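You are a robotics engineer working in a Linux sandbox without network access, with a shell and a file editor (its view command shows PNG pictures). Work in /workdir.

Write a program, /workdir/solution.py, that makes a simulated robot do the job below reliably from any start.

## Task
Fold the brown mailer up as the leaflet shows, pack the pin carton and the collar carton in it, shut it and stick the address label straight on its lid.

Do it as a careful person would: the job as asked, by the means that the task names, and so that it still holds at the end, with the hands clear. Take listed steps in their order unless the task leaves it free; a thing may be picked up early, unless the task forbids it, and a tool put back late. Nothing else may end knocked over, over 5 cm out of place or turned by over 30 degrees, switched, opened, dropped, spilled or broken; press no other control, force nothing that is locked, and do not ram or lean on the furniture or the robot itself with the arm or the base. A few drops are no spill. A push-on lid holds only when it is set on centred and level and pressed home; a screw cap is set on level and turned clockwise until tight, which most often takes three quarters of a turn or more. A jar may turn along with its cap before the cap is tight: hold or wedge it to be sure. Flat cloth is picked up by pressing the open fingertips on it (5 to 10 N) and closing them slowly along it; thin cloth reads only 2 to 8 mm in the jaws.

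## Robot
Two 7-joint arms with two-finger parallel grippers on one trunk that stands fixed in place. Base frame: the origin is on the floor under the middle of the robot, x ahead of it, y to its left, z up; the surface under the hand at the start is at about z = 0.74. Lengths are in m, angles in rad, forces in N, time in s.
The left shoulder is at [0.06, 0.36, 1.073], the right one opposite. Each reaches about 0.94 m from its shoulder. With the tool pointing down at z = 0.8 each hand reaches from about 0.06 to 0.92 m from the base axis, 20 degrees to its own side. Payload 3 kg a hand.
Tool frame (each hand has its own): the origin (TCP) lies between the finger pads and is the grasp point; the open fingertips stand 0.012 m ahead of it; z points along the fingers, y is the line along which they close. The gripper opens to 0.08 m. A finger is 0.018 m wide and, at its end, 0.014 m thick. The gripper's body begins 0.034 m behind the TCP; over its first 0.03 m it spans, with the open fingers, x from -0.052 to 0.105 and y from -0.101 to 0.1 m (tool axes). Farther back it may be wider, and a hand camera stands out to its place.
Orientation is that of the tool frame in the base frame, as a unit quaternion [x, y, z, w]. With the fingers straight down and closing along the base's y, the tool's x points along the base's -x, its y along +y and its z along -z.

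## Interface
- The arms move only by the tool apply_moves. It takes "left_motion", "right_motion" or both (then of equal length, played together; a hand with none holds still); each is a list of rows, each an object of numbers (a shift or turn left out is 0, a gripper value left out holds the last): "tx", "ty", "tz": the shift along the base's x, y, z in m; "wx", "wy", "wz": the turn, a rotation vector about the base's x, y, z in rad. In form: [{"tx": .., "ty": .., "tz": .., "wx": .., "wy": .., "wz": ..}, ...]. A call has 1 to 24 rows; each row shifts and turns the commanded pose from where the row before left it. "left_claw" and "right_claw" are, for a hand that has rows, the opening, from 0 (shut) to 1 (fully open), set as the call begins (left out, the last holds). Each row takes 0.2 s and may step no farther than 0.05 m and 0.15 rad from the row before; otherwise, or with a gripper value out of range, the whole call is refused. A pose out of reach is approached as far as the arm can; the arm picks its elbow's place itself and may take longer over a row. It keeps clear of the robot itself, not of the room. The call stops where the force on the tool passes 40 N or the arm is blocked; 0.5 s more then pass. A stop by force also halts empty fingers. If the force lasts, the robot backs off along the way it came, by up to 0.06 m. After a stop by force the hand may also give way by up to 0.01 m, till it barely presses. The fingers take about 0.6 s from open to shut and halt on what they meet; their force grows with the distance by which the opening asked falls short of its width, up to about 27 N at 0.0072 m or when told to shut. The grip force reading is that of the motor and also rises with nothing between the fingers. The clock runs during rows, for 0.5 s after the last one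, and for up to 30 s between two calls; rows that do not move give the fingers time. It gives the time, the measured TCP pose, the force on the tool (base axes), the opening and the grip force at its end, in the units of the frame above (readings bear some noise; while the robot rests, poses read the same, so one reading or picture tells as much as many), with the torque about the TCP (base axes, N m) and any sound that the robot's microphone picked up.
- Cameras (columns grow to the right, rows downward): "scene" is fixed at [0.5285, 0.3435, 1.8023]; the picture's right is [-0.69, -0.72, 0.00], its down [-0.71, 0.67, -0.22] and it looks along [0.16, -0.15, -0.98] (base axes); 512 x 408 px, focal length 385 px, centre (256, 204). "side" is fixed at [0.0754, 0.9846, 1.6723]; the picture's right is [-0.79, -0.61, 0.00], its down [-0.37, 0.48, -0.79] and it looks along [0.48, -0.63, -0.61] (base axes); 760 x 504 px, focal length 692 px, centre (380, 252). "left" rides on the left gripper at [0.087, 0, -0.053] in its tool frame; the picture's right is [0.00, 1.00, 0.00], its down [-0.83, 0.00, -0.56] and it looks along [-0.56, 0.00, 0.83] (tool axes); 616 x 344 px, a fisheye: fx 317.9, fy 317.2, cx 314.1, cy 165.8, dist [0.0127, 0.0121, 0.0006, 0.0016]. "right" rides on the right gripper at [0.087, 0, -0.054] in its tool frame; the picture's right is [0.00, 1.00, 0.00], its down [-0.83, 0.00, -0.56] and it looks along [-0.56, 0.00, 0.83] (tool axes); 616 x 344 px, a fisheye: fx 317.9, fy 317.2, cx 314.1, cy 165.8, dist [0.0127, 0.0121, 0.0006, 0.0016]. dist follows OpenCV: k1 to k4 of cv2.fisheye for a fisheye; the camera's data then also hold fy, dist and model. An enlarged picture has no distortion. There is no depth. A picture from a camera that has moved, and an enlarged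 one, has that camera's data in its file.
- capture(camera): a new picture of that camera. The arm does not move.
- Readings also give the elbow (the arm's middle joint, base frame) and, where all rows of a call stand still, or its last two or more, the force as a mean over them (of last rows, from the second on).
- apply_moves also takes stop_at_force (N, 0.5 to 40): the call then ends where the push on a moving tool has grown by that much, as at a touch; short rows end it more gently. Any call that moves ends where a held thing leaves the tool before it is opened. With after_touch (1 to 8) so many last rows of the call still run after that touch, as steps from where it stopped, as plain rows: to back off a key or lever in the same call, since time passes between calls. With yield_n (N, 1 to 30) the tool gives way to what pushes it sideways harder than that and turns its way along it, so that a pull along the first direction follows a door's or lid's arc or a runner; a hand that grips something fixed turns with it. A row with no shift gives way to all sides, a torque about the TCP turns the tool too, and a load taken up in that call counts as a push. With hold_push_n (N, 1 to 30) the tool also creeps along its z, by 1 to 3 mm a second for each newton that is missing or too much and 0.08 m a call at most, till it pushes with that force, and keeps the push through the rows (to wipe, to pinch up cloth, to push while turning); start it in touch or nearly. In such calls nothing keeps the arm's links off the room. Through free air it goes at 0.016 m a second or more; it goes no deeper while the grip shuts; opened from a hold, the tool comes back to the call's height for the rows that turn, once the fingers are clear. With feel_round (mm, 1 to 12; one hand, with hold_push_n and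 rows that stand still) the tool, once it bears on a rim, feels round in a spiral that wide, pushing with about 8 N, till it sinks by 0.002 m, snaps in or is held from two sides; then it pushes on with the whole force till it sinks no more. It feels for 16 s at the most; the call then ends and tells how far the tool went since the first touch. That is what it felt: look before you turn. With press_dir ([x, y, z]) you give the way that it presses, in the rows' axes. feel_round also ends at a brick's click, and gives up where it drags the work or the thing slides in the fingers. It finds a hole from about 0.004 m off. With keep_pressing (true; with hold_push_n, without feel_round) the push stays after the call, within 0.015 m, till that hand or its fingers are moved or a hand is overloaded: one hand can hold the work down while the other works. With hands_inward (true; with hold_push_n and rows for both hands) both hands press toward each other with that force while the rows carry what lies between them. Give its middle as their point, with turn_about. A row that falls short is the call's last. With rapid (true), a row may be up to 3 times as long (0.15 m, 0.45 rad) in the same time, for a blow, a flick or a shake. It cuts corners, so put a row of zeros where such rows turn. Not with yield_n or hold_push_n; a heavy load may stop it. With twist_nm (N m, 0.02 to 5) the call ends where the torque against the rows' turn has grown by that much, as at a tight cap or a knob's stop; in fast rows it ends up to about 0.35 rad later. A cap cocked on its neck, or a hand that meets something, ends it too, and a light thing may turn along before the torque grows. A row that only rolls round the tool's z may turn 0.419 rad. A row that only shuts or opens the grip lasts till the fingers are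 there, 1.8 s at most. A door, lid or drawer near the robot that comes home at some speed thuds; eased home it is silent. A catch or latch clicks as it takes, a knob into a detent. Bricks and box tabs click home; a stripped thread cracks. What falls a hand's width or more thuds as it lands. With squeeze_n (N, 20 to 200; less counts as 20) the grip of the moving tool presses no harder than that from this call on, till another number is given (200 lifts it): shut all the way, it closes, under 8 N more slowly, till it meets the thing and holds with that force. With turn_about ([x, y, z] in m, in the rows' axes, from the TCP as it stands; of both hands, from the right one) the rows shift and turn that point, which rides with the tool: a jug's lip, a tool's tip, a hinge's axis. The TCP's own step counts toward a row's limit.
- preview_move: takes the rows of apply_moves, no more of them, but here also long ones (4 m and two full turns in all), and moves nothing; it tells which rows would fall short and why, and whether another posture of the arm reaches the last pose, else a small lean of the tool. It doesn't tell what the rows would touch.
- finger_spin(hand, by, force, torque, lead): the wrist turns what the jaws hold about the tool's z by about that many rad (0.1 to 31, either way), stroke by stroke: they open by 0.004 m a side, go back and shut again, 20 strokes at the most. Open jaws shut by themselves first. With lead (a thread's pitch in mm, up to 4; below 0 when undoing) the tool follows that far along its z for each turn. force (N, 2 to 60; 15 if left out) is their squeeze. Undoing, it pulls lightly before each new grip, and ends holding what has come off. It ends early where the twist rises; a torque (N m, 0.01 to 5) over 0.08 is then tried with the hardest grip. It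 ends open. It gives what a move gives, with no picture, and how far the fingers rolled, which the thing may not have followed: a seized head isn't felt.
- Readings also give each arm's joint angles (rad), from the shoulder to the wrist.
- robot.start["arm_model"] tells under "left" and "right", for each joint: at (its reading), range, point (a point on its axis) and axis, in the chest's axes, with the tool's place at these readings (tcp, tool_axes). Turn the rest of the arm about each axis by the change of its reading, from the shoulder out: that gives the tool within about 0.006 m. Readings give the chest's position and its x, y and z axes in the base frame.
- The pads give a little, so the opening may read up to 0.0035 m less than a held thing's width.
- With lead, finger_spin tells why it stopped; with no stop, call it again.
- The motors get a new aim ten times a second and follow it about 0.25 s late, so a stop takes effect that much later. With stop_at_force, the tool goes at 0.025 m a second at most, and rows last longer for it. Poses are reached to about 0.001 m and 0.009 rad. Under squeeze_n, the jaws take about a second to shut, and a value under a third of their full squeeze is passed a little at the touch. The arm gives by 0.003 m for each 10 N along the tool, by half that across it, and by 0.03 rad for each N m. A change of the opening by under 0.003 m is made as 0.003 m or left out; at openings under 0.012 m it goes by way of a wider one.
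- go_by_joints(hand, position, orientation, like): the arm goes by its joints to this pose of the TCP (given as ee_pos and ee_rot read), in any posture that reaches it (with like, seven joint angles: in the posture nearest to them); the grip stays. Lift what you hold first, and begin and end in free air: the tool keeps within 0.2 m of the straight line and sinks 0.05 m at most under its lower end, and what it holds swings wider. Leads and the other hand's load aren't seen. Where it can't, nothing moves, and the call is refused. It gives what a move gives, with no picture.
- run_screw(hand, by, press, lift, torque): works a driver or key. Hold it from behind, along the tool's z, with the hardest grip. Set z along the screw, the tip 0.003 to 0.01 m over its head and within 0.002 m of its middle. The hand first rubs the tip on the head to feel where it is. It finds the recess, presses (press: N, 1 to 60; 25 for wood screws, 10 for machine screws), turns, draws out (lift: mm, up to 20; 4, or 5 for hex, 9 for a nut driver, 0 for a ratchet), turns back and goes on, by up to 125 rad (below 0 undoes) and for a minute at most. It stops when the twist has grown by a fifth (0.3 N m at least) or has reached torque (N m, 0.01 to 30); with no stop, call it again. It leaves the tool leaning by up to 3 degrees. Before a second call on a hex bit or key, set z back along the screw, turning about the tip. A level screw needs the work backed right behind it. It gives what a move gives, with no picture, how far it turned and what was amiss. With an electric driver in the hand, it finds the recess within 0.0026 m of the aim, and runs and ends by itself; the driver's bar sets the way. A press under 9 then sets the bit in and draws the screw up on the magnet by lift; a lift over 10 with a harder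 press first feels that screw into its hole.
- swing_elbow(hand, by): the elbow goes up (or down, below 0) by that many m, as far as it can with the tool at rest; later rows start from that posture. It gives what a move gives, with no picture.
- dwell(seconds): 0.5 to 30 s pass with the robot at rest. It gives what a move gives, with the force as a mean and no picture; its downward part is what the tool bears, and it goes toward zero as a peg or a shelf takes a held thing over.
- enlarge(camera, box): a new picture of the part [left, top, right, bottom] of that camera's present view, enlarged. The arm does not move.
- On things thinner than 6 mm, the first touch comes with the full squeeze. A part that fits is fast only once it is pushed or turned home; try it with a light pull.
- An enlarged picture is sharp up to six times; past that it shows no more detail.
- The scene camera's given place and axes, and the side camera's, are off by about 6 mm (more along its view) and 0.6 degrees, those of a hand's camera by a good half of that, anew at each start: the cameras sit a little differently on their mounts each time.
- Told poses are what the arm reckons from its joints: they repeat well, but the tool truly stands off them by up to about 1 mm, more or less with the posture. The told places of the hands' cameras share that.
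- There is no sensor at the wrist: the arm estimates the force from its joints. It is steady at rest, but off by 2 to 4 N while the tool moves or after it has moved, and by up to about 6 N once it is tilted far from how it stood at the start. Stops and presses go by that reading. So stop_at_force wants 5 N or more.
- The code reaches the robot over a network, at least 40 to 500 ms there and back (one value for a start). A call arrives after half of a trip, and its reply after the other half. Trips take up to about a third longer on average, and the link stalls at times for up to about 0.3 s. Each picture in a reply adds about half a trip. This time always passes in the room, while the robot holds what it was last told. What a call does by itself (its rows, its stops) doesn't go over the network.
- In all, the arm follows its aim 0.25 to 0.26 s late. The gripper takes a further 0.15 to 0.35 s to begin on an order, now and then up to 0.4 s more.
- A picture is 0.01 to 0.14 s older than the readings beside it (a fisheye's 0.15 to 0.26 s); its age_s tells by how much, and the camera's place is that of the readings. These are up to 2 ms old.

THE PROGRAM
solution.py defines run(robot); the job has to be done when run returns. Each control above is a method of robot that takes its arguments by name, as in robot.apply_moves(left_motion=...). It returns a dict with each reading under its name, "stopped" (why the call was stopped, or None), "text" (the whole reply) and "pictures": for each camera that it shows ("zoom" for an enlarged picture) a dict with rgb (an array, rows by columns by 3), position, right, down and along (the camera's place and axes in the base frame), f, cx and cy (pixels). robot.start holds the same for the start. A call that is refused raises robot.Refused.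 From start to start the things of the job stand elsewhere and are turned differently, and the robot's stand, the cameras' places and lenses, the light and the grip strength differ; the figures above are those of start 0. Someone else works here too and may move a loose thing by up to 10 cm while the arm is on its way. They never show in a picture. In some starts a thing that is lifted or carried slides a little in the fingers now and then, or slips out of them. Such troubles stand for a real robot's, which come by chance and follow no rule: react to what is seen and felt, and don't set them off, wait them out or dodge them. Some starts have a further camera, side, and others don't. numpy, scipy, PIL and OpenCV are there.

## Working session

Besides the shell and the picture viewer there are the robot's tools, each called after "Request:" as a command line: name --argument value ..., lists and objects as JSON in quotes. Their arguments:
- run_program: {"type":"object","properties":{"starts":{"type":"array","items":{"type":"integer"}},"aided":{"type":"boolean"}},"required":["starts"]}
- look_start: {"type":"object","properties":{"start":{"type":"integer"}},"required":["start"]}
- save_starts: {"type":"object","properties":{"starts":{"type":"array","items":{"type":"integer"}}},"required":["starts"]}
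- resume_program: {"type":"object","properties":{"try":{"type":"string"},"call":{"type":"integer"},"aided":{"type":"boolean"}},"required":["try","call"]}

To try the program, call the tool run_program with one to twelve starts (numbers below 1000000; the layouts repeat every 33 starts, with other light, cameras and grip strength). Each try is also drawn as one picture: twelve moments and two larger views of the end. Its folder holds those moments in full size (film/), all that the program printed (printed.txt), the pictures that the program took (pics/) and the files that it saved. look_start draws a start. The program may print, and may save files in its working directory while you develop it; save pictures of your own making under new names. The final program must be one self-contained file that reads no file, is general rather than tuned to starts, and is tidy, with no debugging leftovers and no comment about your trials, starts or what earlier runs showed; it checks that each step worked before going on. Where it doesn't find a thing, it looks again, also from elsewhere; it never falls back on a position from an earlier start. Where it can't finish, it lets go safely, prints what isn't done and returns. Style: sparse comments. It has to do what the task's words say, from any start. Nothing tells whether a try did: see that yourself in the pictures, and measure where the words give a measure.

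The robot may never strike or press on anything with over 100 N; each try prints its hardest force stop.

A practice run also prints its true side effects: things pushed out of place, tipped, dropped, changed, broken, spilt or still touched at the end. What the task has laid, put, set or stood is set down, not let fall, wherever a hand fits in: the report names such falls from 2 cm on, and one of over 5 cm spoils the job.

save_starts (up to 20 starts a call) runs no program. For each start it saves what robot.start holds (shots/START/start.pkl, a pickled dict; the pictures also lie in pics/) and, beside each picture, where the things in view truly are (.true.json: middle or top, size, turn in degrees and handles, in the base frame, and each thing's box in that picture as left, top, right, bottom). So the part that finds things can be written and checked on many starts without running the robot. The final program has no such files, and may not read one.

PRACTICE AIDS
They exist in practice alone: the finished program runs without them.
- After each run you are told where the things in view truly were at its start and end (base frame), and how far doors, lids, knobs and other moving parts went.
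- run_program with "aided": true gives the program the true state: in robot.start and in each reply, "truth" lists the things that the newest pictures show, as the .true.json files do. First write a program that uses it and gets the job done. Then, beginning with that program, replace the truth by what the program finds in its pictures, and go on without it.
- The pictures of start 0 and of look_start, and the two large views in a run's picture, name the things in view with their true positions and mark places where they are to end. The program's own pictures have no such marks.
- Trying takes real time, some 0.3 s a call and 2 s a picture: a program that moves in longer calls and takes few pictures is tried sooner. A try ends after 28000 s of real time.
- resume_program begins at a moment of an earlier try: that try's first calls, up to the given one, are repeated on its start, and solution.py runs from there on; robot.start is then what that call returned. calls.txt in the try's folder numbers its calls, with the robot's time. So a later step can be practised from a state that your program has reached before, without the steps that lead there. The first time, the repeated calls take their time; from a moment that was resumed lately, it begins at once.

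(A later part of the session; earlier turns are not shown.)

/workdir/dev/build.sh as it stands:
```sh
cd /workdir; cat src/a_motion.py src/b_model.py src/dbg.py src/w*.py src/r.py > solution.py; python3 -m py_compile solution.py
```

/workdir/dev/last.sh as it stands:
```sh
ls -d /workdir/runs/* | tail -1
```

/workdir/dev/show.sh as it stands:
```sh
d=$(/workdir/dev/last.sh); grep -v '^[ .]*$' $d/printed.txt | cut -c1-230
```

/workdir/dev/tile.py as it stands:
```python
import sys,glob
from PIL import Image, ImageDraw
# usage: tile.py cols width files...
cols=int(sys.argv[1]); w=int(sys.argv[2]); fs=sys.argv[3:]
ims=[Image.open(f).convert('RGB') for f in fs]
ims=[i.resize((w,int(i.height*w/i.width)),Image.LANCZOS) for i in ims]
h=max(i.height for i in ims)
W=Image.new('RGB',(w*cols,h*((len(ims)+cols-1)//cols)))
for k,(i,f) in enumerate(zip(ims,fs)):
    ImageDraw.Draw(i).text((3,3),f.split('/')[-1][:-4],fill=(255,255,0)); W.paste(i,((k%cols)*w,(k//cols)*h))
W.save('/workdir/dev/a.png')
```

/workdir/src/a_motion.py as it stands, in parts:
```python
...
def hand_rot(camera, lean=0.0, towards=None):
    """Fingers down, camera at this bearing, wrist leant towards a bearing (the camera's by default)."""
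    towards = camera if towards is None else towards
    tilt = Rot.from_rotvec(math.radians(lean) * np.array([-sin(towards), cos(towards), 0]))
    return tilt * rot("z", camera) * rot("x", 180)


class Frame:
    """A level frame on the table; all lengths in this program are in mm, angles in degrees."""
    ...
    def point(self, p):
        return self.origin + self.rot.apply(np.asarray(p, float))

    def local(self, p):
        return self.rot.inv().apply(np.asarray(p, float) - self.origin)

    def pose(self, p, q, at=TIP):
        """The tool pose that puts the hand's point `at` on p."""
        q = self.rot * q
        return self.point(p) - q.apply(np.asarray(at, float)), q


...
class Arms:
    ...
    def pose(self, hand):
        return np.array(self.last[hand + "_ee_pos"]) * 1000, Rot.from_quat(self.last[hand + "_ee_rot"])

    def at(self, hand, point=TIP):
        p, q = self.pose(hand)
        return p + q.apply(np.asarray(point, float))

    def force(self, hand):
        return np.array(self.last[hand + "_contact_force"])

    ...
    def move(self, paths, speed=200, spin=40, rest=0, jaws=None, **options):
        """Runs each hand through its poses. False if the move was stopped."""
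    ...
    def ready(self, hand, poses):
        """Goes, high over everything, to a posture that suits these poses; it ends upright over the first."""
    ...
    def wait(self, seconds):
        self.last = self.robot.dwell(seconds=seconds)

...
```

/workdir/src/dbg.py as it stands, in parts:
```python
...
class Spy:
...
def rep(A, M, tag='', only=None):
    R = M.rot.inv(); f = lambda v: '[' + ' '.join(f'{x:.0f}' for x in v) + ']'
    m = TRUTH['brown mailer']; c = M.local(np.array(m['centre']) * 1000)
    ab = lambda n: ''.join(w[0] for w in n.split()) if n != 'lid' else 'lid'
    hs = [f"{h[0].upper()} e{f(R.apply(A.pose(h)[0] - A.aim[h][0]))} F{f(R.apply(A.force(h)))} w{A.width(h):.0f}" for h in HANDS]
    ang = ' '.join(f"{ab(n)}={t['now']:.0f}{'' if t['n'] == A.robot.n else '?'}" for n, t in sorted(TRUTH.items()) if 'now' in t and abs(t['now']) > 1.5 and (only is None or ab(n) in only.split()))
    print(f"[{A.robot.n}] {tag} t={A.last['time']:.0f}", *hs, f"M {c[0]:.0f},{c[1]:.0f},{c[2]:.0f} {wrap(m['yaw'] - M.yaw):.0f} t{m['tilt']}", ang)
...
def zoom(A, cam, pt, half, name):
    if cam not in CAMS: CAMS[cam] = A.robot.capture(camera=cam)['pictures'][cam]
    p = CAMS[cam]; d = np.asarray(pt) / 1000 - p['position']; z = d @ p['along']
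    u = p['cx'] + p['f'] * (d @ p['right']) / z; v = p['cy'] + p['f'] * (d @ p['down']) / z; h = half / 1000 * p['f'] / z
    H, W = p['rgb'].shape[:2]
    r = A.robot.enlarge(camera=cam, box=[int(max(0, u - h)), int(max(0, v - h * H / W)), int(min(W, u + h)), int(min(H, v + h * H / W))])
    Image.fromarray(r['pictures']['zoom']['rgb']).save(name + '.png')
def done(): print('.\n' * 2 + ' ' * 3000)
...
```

Request:
resume_program --try "027_start8" --call 185 --aided true

```text
start 8: the program ran to its end; ended at 489 s after 13 calls; force stops 0; side effects: none; picture: runs/028_start8/film.png
truly, at the start (base frame, m): brown mailer middle [0.588, 0.051, 0.741], turned -1.0 degrees; pin carton middle [0.532, 0.484, 0.75], turned -138.0 degrees; brown mailer inside top [0.588, 0.055, 0.743], turned -1.0 degrees; collar carton middle [0.434, 0.456, 0.749], turned 104.0 degrees; address label middle [0.576, -0.245, 0.815], turned -90.0 degrees; brown mailer left front ear middle [0.479, -0.029, 0.741], turned to -0.0 degrees (shut 90.0, open 0.0); brown mailer tuck flap middle [0.592, 0.293, 0.741], turned to -0.0 degrees (shut 90.0, open 0.0); brown mailer front wall middle [0.587, -0.031, 0.741], turned to 0.0 degrees (shut 90.0, open 0.0); brown mailer left outer wall middle [0.468, 0.053, 0.741], turned to -0.0 degrees (shut 90.0, open 0.0); brown mailer left wall top middle [0.433, 0.054, 0.741], turned to -0.0 degrees (shut 90.0, open 0.0); brown mailer left lid wing middle [0.49, 0.217, 0.741], turned to 0.0 degrees (shut 90.0, open 0.0); brown mailer lid middle [0.59, 0.216, 0.741], turned to -0.0 degrees (shut 90.0, open 0.0); brown mailer left inner wall middle [0.399, 0.054, 0.741], turned to -0.0 degrees (shut 90.0, open 0.0); brown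 mailer right front ear middle [0.694, -0.032, 0.741], turned to -0.0 degrees (shut 90.0, open 0.0); brown mailer left back ear middle [0.482, 0.134, 0.741], turned to 0.0 degrees (shut 90.0, open 0.0); label feeder middle [0.621, -0.245, 0.777], turned -90.0 degrees
truly, at the end (base frame, m): brown mailer middle [0.569, 0.171, 0.741], turned -90.0 degrees; pin carton middle [0.532, 0.484, 0.75], turned -138.0 degrees; brown mailer inside top [0.573, 0.171, 0.743], turned -90.0 degrees; collar carton middle [0.434, 0.456, 0.749], turned 104.0 degrees; address label middle [0.576, -0.245, 0.815], turned -90.0 degrees; brown mailer left lid wing middle [0.628, 0.271, 0.854], turned to -0.8 degrees (shut 90.0, open 0.0); brown mailer left front ear middle [0.539, 0.257, 0.772], turned to 87.3 degrees (shut 90.0, open 0.0); brown mailer left back ear middle [0.6, 0.257, 0.773], turned to 86.3 degrees (shut 90.0, open 0.0); brown mailer left wall top middle [0.569, 0.326, 0.742], turned to -0.3 degrees (shut 90.0, open 0.0); brown mailer left outer wall middle [0.569, 0.291, 0.742], turned to 0.4 degrees (shut 90.0, open 0.0); brown mailer left inner wall middle [0.569, 0.36, 0.742], turned to 0.5 degrees (shut 90.0, open 0.0); brown mailer tuck flap middle [0.624, 0.171, 0.931], turned to 17.3 degrees (shut 90.0, open 0.0); brown mailer lid middle [0.628, 0.171, 0.854], turned to 0.8 degrees (shut 90.0, open 0.0); brown mailer front wall middle [0.516, 0.171, 0.773], turned to 88.0 degrees (shut 90.0, open 0.0); brown mailer back wall middle [0.622, 0.171, 0.773], turned to 85.7 degrees (shut 90.0, open 0.0); brown mailer right wall top middle [0.569, 0.086, 0.806], turned to 69.7 degrees (shut 90.0, open 0.0)
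truly, parts that move: brown mailer left front ear turns from 90 (shut) to 0 (open) degrees: -0 at the start, -0 to 87.7 on the way, 87.3 at the end; brown mailer tuck flap turns from 90 (shut) to 0 (open) degrees: -0 at the start, -0 to 19.9 on the way, 17.3 at the end; brown mailer front wall turns from 90 (shut) to 0 (open) degrees: 0 at the start, 0 to 90.5 on the way, 88 at the end; brown mailer left outer wall turns from 90 (shut) to 0 (open) degrees: -0 at the start, -0 to 0.4 on the way, 0.4 at the end; brown mailer left wall top turns from 90 (shut) to 0 (open) degrees: -0 at the start, -0.4 to -0 on the way, -0.3 at the end; brown mailer left lid wing turns from 90 (shut) to 0 (open) degrees: 0 at the start, -0.9 to 0 on the way, -0.8 at the end; brown mailer lid turns from 90 (shut) to 0 (open) degrees: -0 at the start, -0.2 to 5.5 on the way, 0.8 at the end; brown mailer left inner wall turns from 90 (shut) to 0 (open) degrees: -0 at the start, -0 to 0.8 on the way, 0.5 at the end
```

```bash
cd /workdir; bash dev/show.sh; d=$(bash dev/last.sh); python3 dev/tile.py 2 600 $d/z1.png $d/zz.png
```

```text
[1] begin t=468 L e[0 0 0] F[-0 -2 1] w30 R e[0 0 0] F[-1 -1 2] w23 M 0,0,1 0 t0 bw=86 fw=88 rbe=89 rfe=89 riw=64 row=89 rwt=97
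[2] 19 t=470 L e[0 0 0] F[-0 -2 1] w30 R e[1 0 -1] F[2 -2 2] w21 M 2,-0,2 0 t0 bw=86 fw=88 rbe=89 rfe=89 riw=74 row=89 rwt=90
[3] 14 t=472 L e[0 0 0] F[-0 -2 1] w30 R e[0 1 -1] F[1 -0 2] w17 M 3,1,3 0 t1 bw=86 fw=88 rbe=89 rfe=90 riw=88 row=90 rwt=80
[4] shut t=473 L e[-0 0 0] F[-0 -2 1] w30 R e[0 -0 -2] F[2 -1 1] w9 M 0,0,2 0 t0 bw=86 fw=88 rbe=90 rfe=90 riw=110 row=90 rwt=70
[7] down t=477 L e[-0 -0 0] F[-0 -2 1] w30 R e[0 0 4] F[6 -5 12] w9 M 0,0,1 0 t0 bw=86 fw=88 rbe=90 rfe=90 riw=110 row=90 rwt=70
[8] 12 t=480 L e[0 0 0] F[-0 -2 1] w30 R e[0 0 4] F[2 -1 0] w12 M 0,1,1 0 t0 bw=86 fw=88 rbe=90 rfe=90 riw=109 row=90 rwt=70
[9] open t=482 L e[0 0 0] F[-0 -2 1] w30 R e[0 0 4] F[2 -1 0] w40 M 0,1,1 0 t0 bw=86 fw=88 rbe=90 rfe=90 riw=109 row=90 rwt=70
[10] free t=484 L e[0 -0 0] F[-0 -2 1] w30 R e[1 -0 -1] F[1 -1 -0] w40 M 0,1,1 0 t0 bw=86? fw=88 rbe=90 rfe=90 riw=109 row=90 rwt=70
```

View /workdir/dev/a.png

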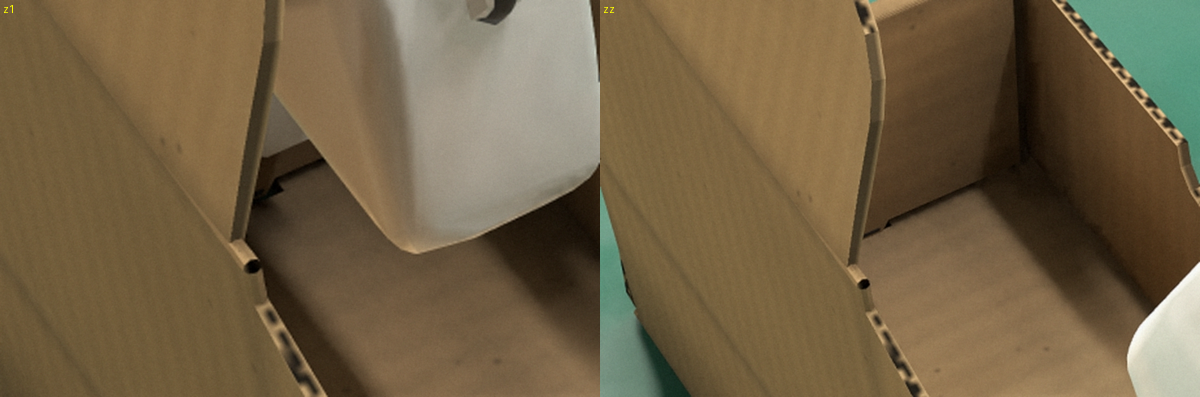

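```bash
cd /workdir; cat > src/r.py <<'E'


def run(robot):
    A = Arms(Spy(robot)); A.wait(0.5); M = Frame(569, 171, 740, -90); s = 1; hand = "right"
    only = 'fw bw row rwt riw rbe rfe'
    def pad_at(u, z, opening):
        return M.pose([s * (u + opening / 2), -8, z], hand_rot(-90))
    rep(A, M, 'begin', only)
    for z in (22, 20, 18, 16, 14, 12, 10):
        A.move({hand: pad_at(65, z, 40)}, speed=10, rest=2); rep(A, M, f'z{z} {M.local(A.at(hand))[2]:.1f}', only)
        if A.force(hand)[2] > 30: break
    A.move({hand: pad_at(65, 130, 40)}); rep(A, M, 'free', only)
    A.ready("right", [M.pose([250, -50, 300], hand_rot(-90))]); rep(A, M, 'free', only)
    zoom(A, 'side', M.point([s * 75, 0, 25]), 70, 'zz')
    done()
E
bash dev/build.sh
```

```text
(no output)
```

Request:
resume_program --try "028_start8" --call 194 --aided true

```text
start 8: the program ran to its end; ended at 502 s after 13 calls; force stops 0; side effects: none; picture: runs/029_start8/film.png
truly, at the start (base frame, m): brown mailer middle [0.588, 0.051, 0.741], turned -1.0 degrees; pin carton middle [0.532, 0.484, 0.75], turned -138.0 degrees; brown mailer inside top [0.588, 0.055, 0.743], turned -1.0 degrees; collar carton middle [0.434, 0.456, 0.749], turned 104.0 degrees; address label middle [0.576, -0.245, 0.815], turned -90.0 degrees; brown mailer left front ear middle [0.479, -0.029, 0.741], turned to -0.0 degrees (shut 90.0, open 0.0); brown mailer tuck flap middle [0.592, 0.293, 0.741], turned to -0.0 degrees (shut 90.0, open 0.0); brown mailer front wall middle [0.587, -0.031, 0.741], turned to 0.0 degrees (shut 90.0, open 0.0); brown mailer left outer wall middle [0.468, 0.053, 0.741], turned to -0.0 degrees (shut 90.0, open 0.0); brown mailer left wall top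 middle [0.433, 0.054, 0.741], turned to -0.0 degrees (shut 90.0, open 0.0); brown mailer left lid wing middle [0.49, 0.217, 0.741], turned to 0.0 degrees (shut 90.0, open 0.0); brown mailer lid middle [0.59, 0.216, 0.741], turned to -0.0 degrees (shut 90.0, open 0.0); brown mailer left inner wall middle [0.399, 0.054, 0.741], turned to -0.0 degrees (shut 90.0, open 0.0); brown mailer right front ear middle [0.694, -0.032, 0.741], turned to -0.0 degrees (shut 90.0, open 0.0); brown mailer left back ear middle [0.482, 0.134, 0.741], turned to 0.0 degrees (shut 90.0, open 0.0); label feeder middle [0.621, -0.245, 0.777], turned -90.0 degrees
truly, at the end (base frame, m): brown mailer middle [0.569, 0.171, 0.741], turned -90.0 degrees; pin carton middle [0.532, 0.484, 0.75], turned -138.0 degrees; brown mailer inside top [0.573, 0.171, 0.743], turned -90.0 degrees; collar carton middle [0.434, 0.456, 0.749], turned 104.0 degrees; address label middle [0.576, -0.245, 0.815], turned -90.0 degrees; brown mailer left lid wing middle [0.629, 0.271, 0.854], turned to -0.8 degrees (shut 90.0, open 0.0); brown mailer left front ear middle [0.539, 0.257, 0.772], turned to 87.3 degrees (shut 90.0, open 0.0); brown mailer left back ear middle [0.6, 0.258, 0.773], turned to 86.3 degrees (shut 90.0, open 0.0); brown mailer left wall top middle [0.569, 0.326, 0.742], turned to -0.3 degrees (shut 90.0, open 0.0); brown mailer left outer wall middle [0.569, 0.291, 0.742], turned to 0.2 degrees (shut 90.0, open 0.0); brown mailer left inner wall middle [0.569, 0.36, 0.742], turned to 0.5 degrees (shut 90.0, open 0.0); brown mailer tuck flap middle [0.625, 0.171, 0.931], turned to 17.3 degrees (shut 90.0, open 0.0); brown mailer lid middle [0.629, 0.171, 0.854], turned to 0.8 degrees (shut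 90.0, open 0.0); brown mailer front wall middle [0.517, 0.171, 0.773], turned to 88.0 degrees (shut 90.0, open 0.0); brown mailer back wall middle [0.623, 0.171, 0.773], turned to 85.7 degrees (shut 90.0, open 0.0); brown mailer right wall top middle [0.57, 0.086, 0.806], turned to 70.0 degrees (shut 90.0, open 0.0)
truly, parts that move: brown mailer left front ear turns from 90 (shut) to 0 (open) degrees: -0 at the start, -0 to 87.5 on the way, 87.3 at the end; brown mailer tuck flap turns from 90 (shut) to 0 (open) degrees: -0 at the start, -0 to 17.3 on the way, 17.3 at the end; brown mailer front wall turns from 90 (shut) to 0 (open) degrees: 0 at the start, 0 to 88.1 on the way, 88 at the end; brown mailer left outer wall turns from 90 (shut) to 0 (open) degrees: -0 at the start, -0 to 0.2 on the way, 0.2 at the end; brown mailer left wall top turns from 90 (shut) to 0 (open) degrees: -0 at the start, -0.3 to -0 on the way, -0.3 at the end; brown mailer left lid wing turns from 90 (shut) to 0 (open) degrees: 0 at the start, -0.8 to 0 on the way, -0.8 at the end; brown mailer lid turns from 90 (shut) to 0 (open) degrees: -0 at the start, -0 to 0.8 on the way, 0.8 at the end; brown mailer left inner wall turns from 90 (shut) to 0 (open) degrees: -0 at the start, -0 to 0.5 on the way, 0.5 at the end
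```

```bash
cd /workdir; bash dev/show.sh
```

```text
[1] begin t=483 L e[0 0 0] F[-0 -2 1] w30 R e[0 0 0] F[2 -1 1] w40 M 0,0,1 0 t0 bw=86 fw=88 rfe=90 riw=109 row=90 rwt=70
[2] z22 21.7 t=485 L e[0 -0 0] F[-0 -2 1] w30 R e[-0 -0 -0] F[2 -5 10] w40 M 0,0,1 0 t0 bw=86 fw=88 rfe=90 riw=109 row=90 rwt=70
[3] z20 21.6 t=487 L e[-0 -0 0] F[-0 -2 1] w30 R e[-1 -0 2] F[4 -5 14] w40 M 0,0,1 0 t0 bw=86 fw=88 rfe=90 riw=108 row=90 rwt=70
[4] z18 21.8 t=488 L e[0 -0 0] F[0 -2 1] w30 R e[-1 0 4] F[5 -7 18] w40 M 0,0,1 0 t0 bw=86 fw=88 rfe=90 riw=109 row=90 rwt=70
[5] z16 21.8 t=490 L e[0 -0 0] F[-0 -2 1] w30 R e[-1 0 6] F[5 -7 21] w40 M 0,0,1 0 t0 bw=86 fw=88 rfe=90 riw=109 row=90 rwt=70
[6] z14 21.7 t=491 L e[0 -1 0] F[-0 -2 1] w30 R e[-1 0 8] F[7 -9 25] w40 M 0,0,1 0 t0 bw=86 fw=88 rfe=90 riw=108 row=90 rwt=70
[7] z12 21.5 t=493 L e[0 -0 0] F[-0 -2 1] w30 R e[-2 1 10] F[9 -11 30] w40 M 0,0,1 0 t0 bw=86 fw=88 rfe=90 riw=108 row=90 rwt=70
[8] z10 21.4 t=495 L e[0 -0 0] F[0 -2 1] w30 R e[-2 1 11] F[8 -12 33] w40 M 0,0,1 0 t0 bw=86 fw=88 rfe=90 riw=108 row=90 rwt=70
[9] free t=496 L e[0 0 -0] F[-0 -2 1] w30 R e[0 -0 -6] F[1 -0 -1] w40 M 0,0,1 0 t0 bw=86 fw=88 rfe=90 riw=108 row=90 rwt=70
[11] free t=500 L e[0 0 -0] F[-0 -1 0] w30 R e[0 0 0] F[1 0 -1] w40 M 0,0,1 0 t0 bw=86 fw=88 rfe=90? riw=108? row=90? rwt=70
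```

```bash
cd /workdir; ls; ls src dev; cat src/a_motion.py
```

```text
__pycache__
dev
pics
runs
shots
solution.py
src
start0
dev:
a.png
b.png
build.sh
clear.py
e1.py
e2.py
e3.py
e4.py
e5.py
e6.py
e7.py
e8.py
geom.py
kin.py
last.sh
lib0.py
rect.py
sheet0.png
sheet1.png
sheet2.png
show.sh
t1.py
table.py
tile.py

src:
a_motion.py
b_model.py
dbg.py
r.py
w1.py
w2.py
w3.py
w4.py
import math

import cv2
import numpy as np
from scipy.optimize import least_squares
from scipy.spatial.transform import Rotation as Rot

HANDS = ("left", "right")
OTHER = {"left": "right", "right": "left"}

TRAVEL_Z = 1060

# Points of the hand in the tool frame (mm).
TIP = (0, 0, 12)
TIP_AHEAD = (-9, 0, 12)  # fingertip edge on the side away from the camera
TIP_BEHIND = (9, 0, 12)


class Failed(Exception):
    pass


def cos(a):
    return math.cos(math.radians(a))


def sin(a):
    return math.sin(math.radians(a))


def wrap(a):
    return (a + 180) % 360 - 180


def rot(axis, a):
    return Rot.from_euler(axis, a, degrees=True)


def hand_rot(camera, lean=0.0, towards=None):
    """Fingers down, camera at this bearing, wrist leant towards a bearing (the camera's by default)."""
    towards = camera if towards is None else towards
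    tilt = Rot.from_rotvec(math.radians(lean) * np.array([-sin(towards), cos(towards), 0]))
    return tilt * rot("z", camera) * rot("x", 180)


class Frame:
    """A level frame on the table; all lengths in this program are in mm, angles in degrees."""

    def __init__(self, x, y, z, yaw):
        self.origin = np.array([x, y, z], float)
        self.yaw = yaw
        self.rot = rot("z", yaw)

    def point(self, p):
        return self.origin + self.rot.apply(np.asarray(p, float))

    def local(self, p):
        return self.rot.inv().apply(np.asarray(p, float) - self.origin)

    def pose(self, p, q, at=TIP):
        """The tool pose that puts the hand's point `at` on p."""
        q = self.rot * q
        return self.point(p) - q.apply(np.asarray(at, float)), q


WORLD = Frame(0, 0, 0, 0)


class Chain:
    """One arm's joints. It tells from which posture a path keeps clear of their ends."""

    def __init__(self, start, hand):
        model = start["arm_model"][hand]
        chest, axes = np.array(start["chest position"]), np.array(start["chest axes"])
        self.outward = 1 if hand == "left" else -1
        self.zero, self.range = np.array(model["at"]), np.array(model["range"])
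        self.points = chest + np.array(model["point"]) @ axes
        self.axes = np.array(model["axis"]) @ axes
        self.axes /= np.linalg.norm(self.axes, axis=1)[:, None]
        self.tcp, self.tool = chest + np.array(model["tcp"]) @ axes, (np.array(model["tool_axes"]) @ axes).T

    def forward(self, joints):
        turn, shift, points, axes = np.eye(3), np.zeros(3), [], []
        for point, axis, by in zip(self.points, self.axes, joints - self.zero):
            points.append(turn @ point + shift)
            axes.append(turn @ axis)
            step = cv2.Rodrigues(axes[-1] * by)[0]
            turn, shift = step @ turn, step @ (shift - points[-1]) + points[-1]
        return turn @ self.tcp + shift, turn @ self.tool, np.array(points), np.array(axes)

    def follow(self, joints, poses):
        """The joint angles along a path, each step taken with the least joint motion; None if out of reach."""
        trace = []
        for p, q in poses:
            for _ in range(80):
                tcp, tool, points, axes = self.forward(joints)
                error = np.r_[p / 1000 - tcp, 0.3 * Rot.from_matrix(q.as_matrix() @ tool.T).as_rotvec()]
                size = np.linalg.norm(error)
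                if size < 0.002:
                    break
                J = np.vstack([np.cross(axes, tcp - points).T, 0.3 * axes.T])
                joints = joints + J.T @ np.linalg.solve(J @ J.T + 1e-4 * np.eye(6), error * min(1, 0.03 / size))
                trace.append(joints)
            else:
                return None
        return np.array(trace or [joints])

    def postures(self, poses):
        """Postures for the first pose, the roomiest for the whole path first."""
        p, q = poses[0]
        reach = p / 1000 - self.points[0]
        found = []
        for swing in (0, 0.4, 0.8, 1.2, -0.4, -0.8):
            swing *= self.outward
            seed = np.array([math.atan2(reach[1], reach[0]) + swing, 0.3, -swing, 2, 0, 1, -0.8])
            tool = self.forward(seed)[1]
            roll = q.apply([1, 0, 0]) @ tool
            seed[6] += math.atan2(roll[1], roll[0]) * np.sign(self.forward(seed)[3][6] @ tool[:, 2])
            start = self.follow(seed, poses[:1])
            trace = None if start is None else self.follow(start[-1], poses)
            if trace is not None:
                room = min((trace - self.range[:, 0]).min(), (self.range[:, 1] - trace).min(), 0.5)
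                found.append((room - 0.05 * abs(swing) - 0.1 * np.abs(trace[:, 4]).max(), start[-1]))
        return sorted(found, key=lambda f: -f[0])


class Arms:
    def __init__(self, robot):
        self.robot = robot
        self.last = robot.start
        self.chains = {hand: Chain(robot.start, hand) for hand in HANDS}
        self.aim = {}
        self.sync(*HANDS)

    def pose(self, hand):
        return np.array(self.last[hand + "_ee_pos"]) * 1000, Rot.from_quat(self.last[hand + "_ee_rot"])

    def at(self, hand, point=TIP):
        p, q = self.pose(hand)
        return p + q.apply(np.asarray(point, float))

    def force(self, hand):
        return np.array(self.last[hand + "_contact_force"])

    def width(self, hand):
        return self.last[hand + "_grip_width"] * 1000

    def sync(self, *hands):
        for hand in hands:
            self.aim[hand] = self.pose(hand)

    def rows(self, paths, speed, spin):
        rows = {hand: [] for hand in paths}
        now = dict(self.aim)
        for i in range(max(map(len, paths.values()))):
            steps = {}
            for hand, path in paths.items():
                p, q = path[min(i, len(path) - 1)]
                steps[hand] = np.r_[(p - now[hand][0]) / 1000, (q * now[hand][1].inv()).as_rotvec()]
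                now[hand] = (p, q)
            seconds = max(max(1000 * np.linalg.norm(s[:3]) / speed, math.degrees(np.linalg.norm(s[3:])) / spin)
                          for s in steps.values())
            n = max(1, math.ceil(seconds / 0.2 - 1e-6))
            for hand, s in steps.items():
                rows[hand] += [dict(zip(("tx", "ty", "tz", "wx", "wy", "wz"), map(float, s / n)))] * n
        return rows, now

    def move(self, paths, speed=200, spin=40, rest=0, jaws=None, **options):
        """Runs each hand through its poses. False if the move was stopped."""
        paths = {hand: path if isinstance(path, list) else [path] for hand, path in paths.items()}
        rows, end = self.rows(paths, speed, spin)
        for hand, opening in (jaws or {}).items():
            options[hand + "_claw"] = float(np.clip(opening / 80, 0, 1))
        rows = {hand: r + [{"tx": 0.0}] * rest for hand, r in rows.items()}
        for i in range(0, len(next(iter(rows.values()))), 24):
            chunk = {hand + "_motion": r[i:i + 24] for hand, r in rows.items()}
            self.last = self.robot.apply_moves(**chunk, **options)
            if self.last["stopped"] or "out of reach" in self.last["text"]:
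                self.sync(*paths)
                return False
        self.aim = end
        return True

    def ready(self, hand, poses):
        """Goes, high over everything, to a posture that suits these poses; it ends upright over the first."""
        p, q = self.aim[hand]
        if p[2] < TRAVEL_Z - 20:
            self.move({hand: (np.r_[p[:2], TRAVEL_Z], q)})
        p, q = poses[0]
        tilt = Rot.align_vectors([[0, 0, -1]], [q.apply([0, 0, 1])])[0]
        over = np.r_[p[:2], TRAVEL_Z], tilt * q
        for _, joints in self.chains[hand].postures([over] + poses):
            try:
                self.last = self.robot.go_by_joints(hand=hand, position=(over[0] / 1000).tolist(),
                                                    orientation=over[1].as_quat().tolist(), like=joints.tolist())
            except self.robot.Refused:
                continue
            self.sync(hand)
            return
        raise Failed(f"the {hand} arm can't reach its work")

    def shifted(self, hand, by):
        p, q = self.aim[hand]
        return p + by, q

    def grip(self, hand, opening, rest=4):
        self.move({hand: self.aim[hand]}, rest=rest, jaws={hand: opening})
        return self.width(hand)

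    def wait(self, seconds):
        self.last = self.robot.dwell(seconds=seconds)

    def touch_down(self, hand, depth):
        """Sinks until the hand touches something. False if it doesn't within this depth."""
        return not self.move({hand: self.shifted(hand, [0, 0, -depth])}, speed=10, stop_at_force=6)

    def press(self, hand, force=25):
        self.move({hand: self.aim[hand]}, rest=8, hold_push_n=force, keep_pressing=True, press_dir=[0, 0, -1])

    def rise(self, hand, by):
        self.move({hand: self.shifted(hand, [0, 0, by])}, speed=100, rest=1)
        self.sync(hand)
```

```bash
cd /workdir; cat src/b_model.py src/dbg.py; cat dev/build.sh dev/show.sh dev/last.sh dev/tile.py
```

```text
# The mailer's frame: x along the front wall, y towards the lid, the origin under the middle of the base.
HALF_X, HALF_Y = 88.2, 51.4
EAR_X, WING_X = 85, 77
LID_Y, TUCK_Y, END_Y = 114.5, 214.2, 270
TOP_X, INNER_X, END_X = 151.3, 158.1, 218
HEIGHT = 64.6


def mirrored(half):
    return half + [(-x, y) for x, y in reversed(half)]


def make_panels():
    """name: (parent, a point of the crease, the way out from it, outline), all on the flat blank."""
    panels = {
        "base": (None, None, None, mirrored([(HALF_X, -HALF_Y), (HALF_X, HALF_Y)])),
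        "front": ("base", (0, -HALF_Y), (0, -1),
                  mirrored([(EAR_X, -HALF_Y), (EAR_X, -114), (10, -114), (7, -107), (0.1, -104)])),
        "back": ("base", (0, HALF_Y), (0, 1), mirrored([(EAR_X, HALF_Y), (EAR_X, LID_Y)])),
        "lid": ("back", (0, LID_Y), (0, 1), mirrored([(WING_X, LID_Y), (WING_X, TUCK_Y)])),
        "tuck": ("lid", (0, TUCK_Y), (0, 1),
                 mirrored([(72, TUCK_Y), (72, 250), (69.3, 260), (62, 267.3), (52, END_Y)])),
    }
    ear = [(EAR_X, 54), (132, 54), (132, 96), (108, 111), (EAR_X, 112)]
    wing = [(WING_X, 116), (95, 122), (109, 132), (121, 145), (131, 160), (131, 188), (WING_X, 206)]
    for s in (-1, 1):
        def side(points):
            return [(s * x, y) for x, y in points]

        def strip(x0, y0, x1, y1):
            return side([(x0, -y0), (x1, -y1), (x1, y1), (x0, y0)])

        panels.update({
            ("front ear", s): ("front", (s * EAR_X, 0), (s, 0), side([(x, -y) for x, y in ear])),
            ("back ear", s): ("back", (s * EAR_X, 0), (s, 0), side(ear)),
            ("wing", s): ("lid", (s * WING_X, 0), (s, 0), side(wing)),
            ("outer", s): ("base", (s * HALF_X, 0), (s, 0), strip(HALF_X, 53, TOP_X, 53)),
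            ("top", s): (("outer", s), (s * TOP_X, 0), (s, 0), strip(TOP_X, 53, INNER_X, 53)),
            ("inner", s): (("top", s), (s * INNER_X, 0), (s, 0), strip(INNER_X, 48.5, END_X, 46)),
        })
    return panels


PANELS = make_panels()


def folded(name, points, folds):
    """Where points of a flat panel (x, y, height over the card's middle) get to with these fold angles."""
    points = np.array(points, float) + [0, 0, 1.5]
    while name != "base":
        parent, crease, (ox, oy), _ = PANELS[name]
        if folds.get(name):
            pivot = np.array([*crease, 1.5])
            turn = Rot.from_rotvec(math.radians(folds[name]) * np.array([oy, -ox, 0]))
            points = turn.apply(points - pivot) + pivot
        name = parent
    return points


# ---- dev only
from PIL import Image
TRUTH = {}
class Spy:
    def __init__(s, robot):
        s._r = robot; s.start = robot.start; s.Refused = robot.Refused; s.n = 0; s._take(robot.start)
    def _take(s, r):
        for t in r.get('truth', []): TRUTH[t['name'].replace('brown mailer ', '')] = dict(t, n=s.n)
    def __getattr__(s, k):
        f = getattr(s._r, k)
        def g(**kw):
            r = f(**kw); s.n += 1; s._take(r)
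            if r.get('stopped') and 'stop_at_force' not in kw: print(f'  [{s.n}] STOPPED', r['stopped'][:150])
            if k == 'apply_moves':
                for l in r['text'].split('\n'):
                    if l.strip() and not l.startswith(('time', 'left_', 'right_', 'chest', 'left joints', 'right joints', 'stopped', 'stops so far')): print(f'   [{s.n}]>', l[:200])
            return r
        return g
def true_frame():
    t = TRUTH['brown mailer']; return Frame(t['centre'][0] * 1000, t['centre'][1] * 1000, 740, t['yaw'])
def rep(A, M, tag='', only=None):
    R = M.rot.inv(); f = lambda v: '[' + ' '.join(f'{x:.0f}' for x in v) + ']'
    m = TRUTH['brown mailer']; c = M.local(np.array(m['centre']) * 1000)
    ab = lambda n: ''.join(w[0] for w in n.split()) if n != 'lid' else 'lid'
    hs = [f"{h[0].upper()} e{f(R.apply(A.pose(h)[0] - A.aim[h][0]))} F{f(R.apply(A.force(h)))} w{A.width(h):.0f}" for h in HANDS]
    ang = ' '.join(f"{ab(n)}={t['now']:.0f}{'' if t['n'] == A.robot.n else '?'}" for n, t in sorted(TRUTH.items()) if 'now' in t and abs(t['now']) > 1.5 and (only is None or ab(n) in only.split()))
    print(f"[{A.robot.n}] {tag} t={A.last['time']:.0f}", *hs, f"M {c[0]:.0f},{c[1]:.0f},{c[2]:.0f} {wrap(m['yaw'] - M.yaw):.0f} t{m['tilt']}", ang)
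def snap(A, cam, name):
    p = A.robot.capture(camera=cam)['pictures'][cam]; Image.fromarray(p['rgb']).save(name + '.png'); return p
CAMS = {}
def zoom(A, cam, pt, half, name):
    if cam not in CAMS: CAMS[cam] = A.robot.capture(camera=cam)['pictures'][cam]
    p = CAMS[cam]; d = np.asarray(pt) / 1000 - p['position']; z = d @ p['along']
    u = p['cx'] + p['f'] * (d @ p['right']) / z; v = p['cy'] + p['f'] * (d @ p['down']) / z; h = half / 1000 * p['f'] / z
    H, W = p['rgb'].shape[:2]
    r = A.robot.enlarge(camera=cam, box=[int(max(0, u - h)), int(max(0, v - h * H / W)), int(min(W, u + h)), int(min(H, v + h * H / W))])
    Image.fromarray(r['pictures']['zoom']['rgb']).save(name + '.png')
def done(): print('.\n' * 2 + ' ' * 3000)
def joints(A, tag=''):
    print(tag, *[h[0].upper() + ' ' + ' '.join(f'{v:.2f}' for v in A.last[h + '_joint angles']) for h in HANDS])
cd /workdir; cat src/a_motion.py src/b_model.py src/dbg.py src/w*.py src/r.py > solution.py; python3 -m py_compile solution.py
d=$(/workdir/dev/last.sh); grep -v '^[ .]*$' $d/printed.txt | cut -c1-230
ls -d /workdir/runs/* | tail -1
import sys,glob
from PIL import Image, ImageDraw
# usage: tile.py cols width files...
cols=int(sys.argv[1]); w=int(sys.argv[2]); fs=sys.argv[3:]
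ims=[Image.open(f).convert('RGB') for f in fs]
ims=[i.resize((w,int(i.height*w/i.width)),Image.LANCZOS) for i in ims]
h=max(i.height for i in ims)
W=Image.new('RGB',(w*cols,h*((len(ims)+cols-1)//cols)))
for k,(i,f) in enumerate(zip(ims,fs)):
    ImageDraw.Draw(i).text((3,3),f.split('/')[-1][:-4],fill=(255,255,0)); W.paste(i,((k%cols)*w,(k//cols)*h))
W.save('/workdir/dev/a.png')
```

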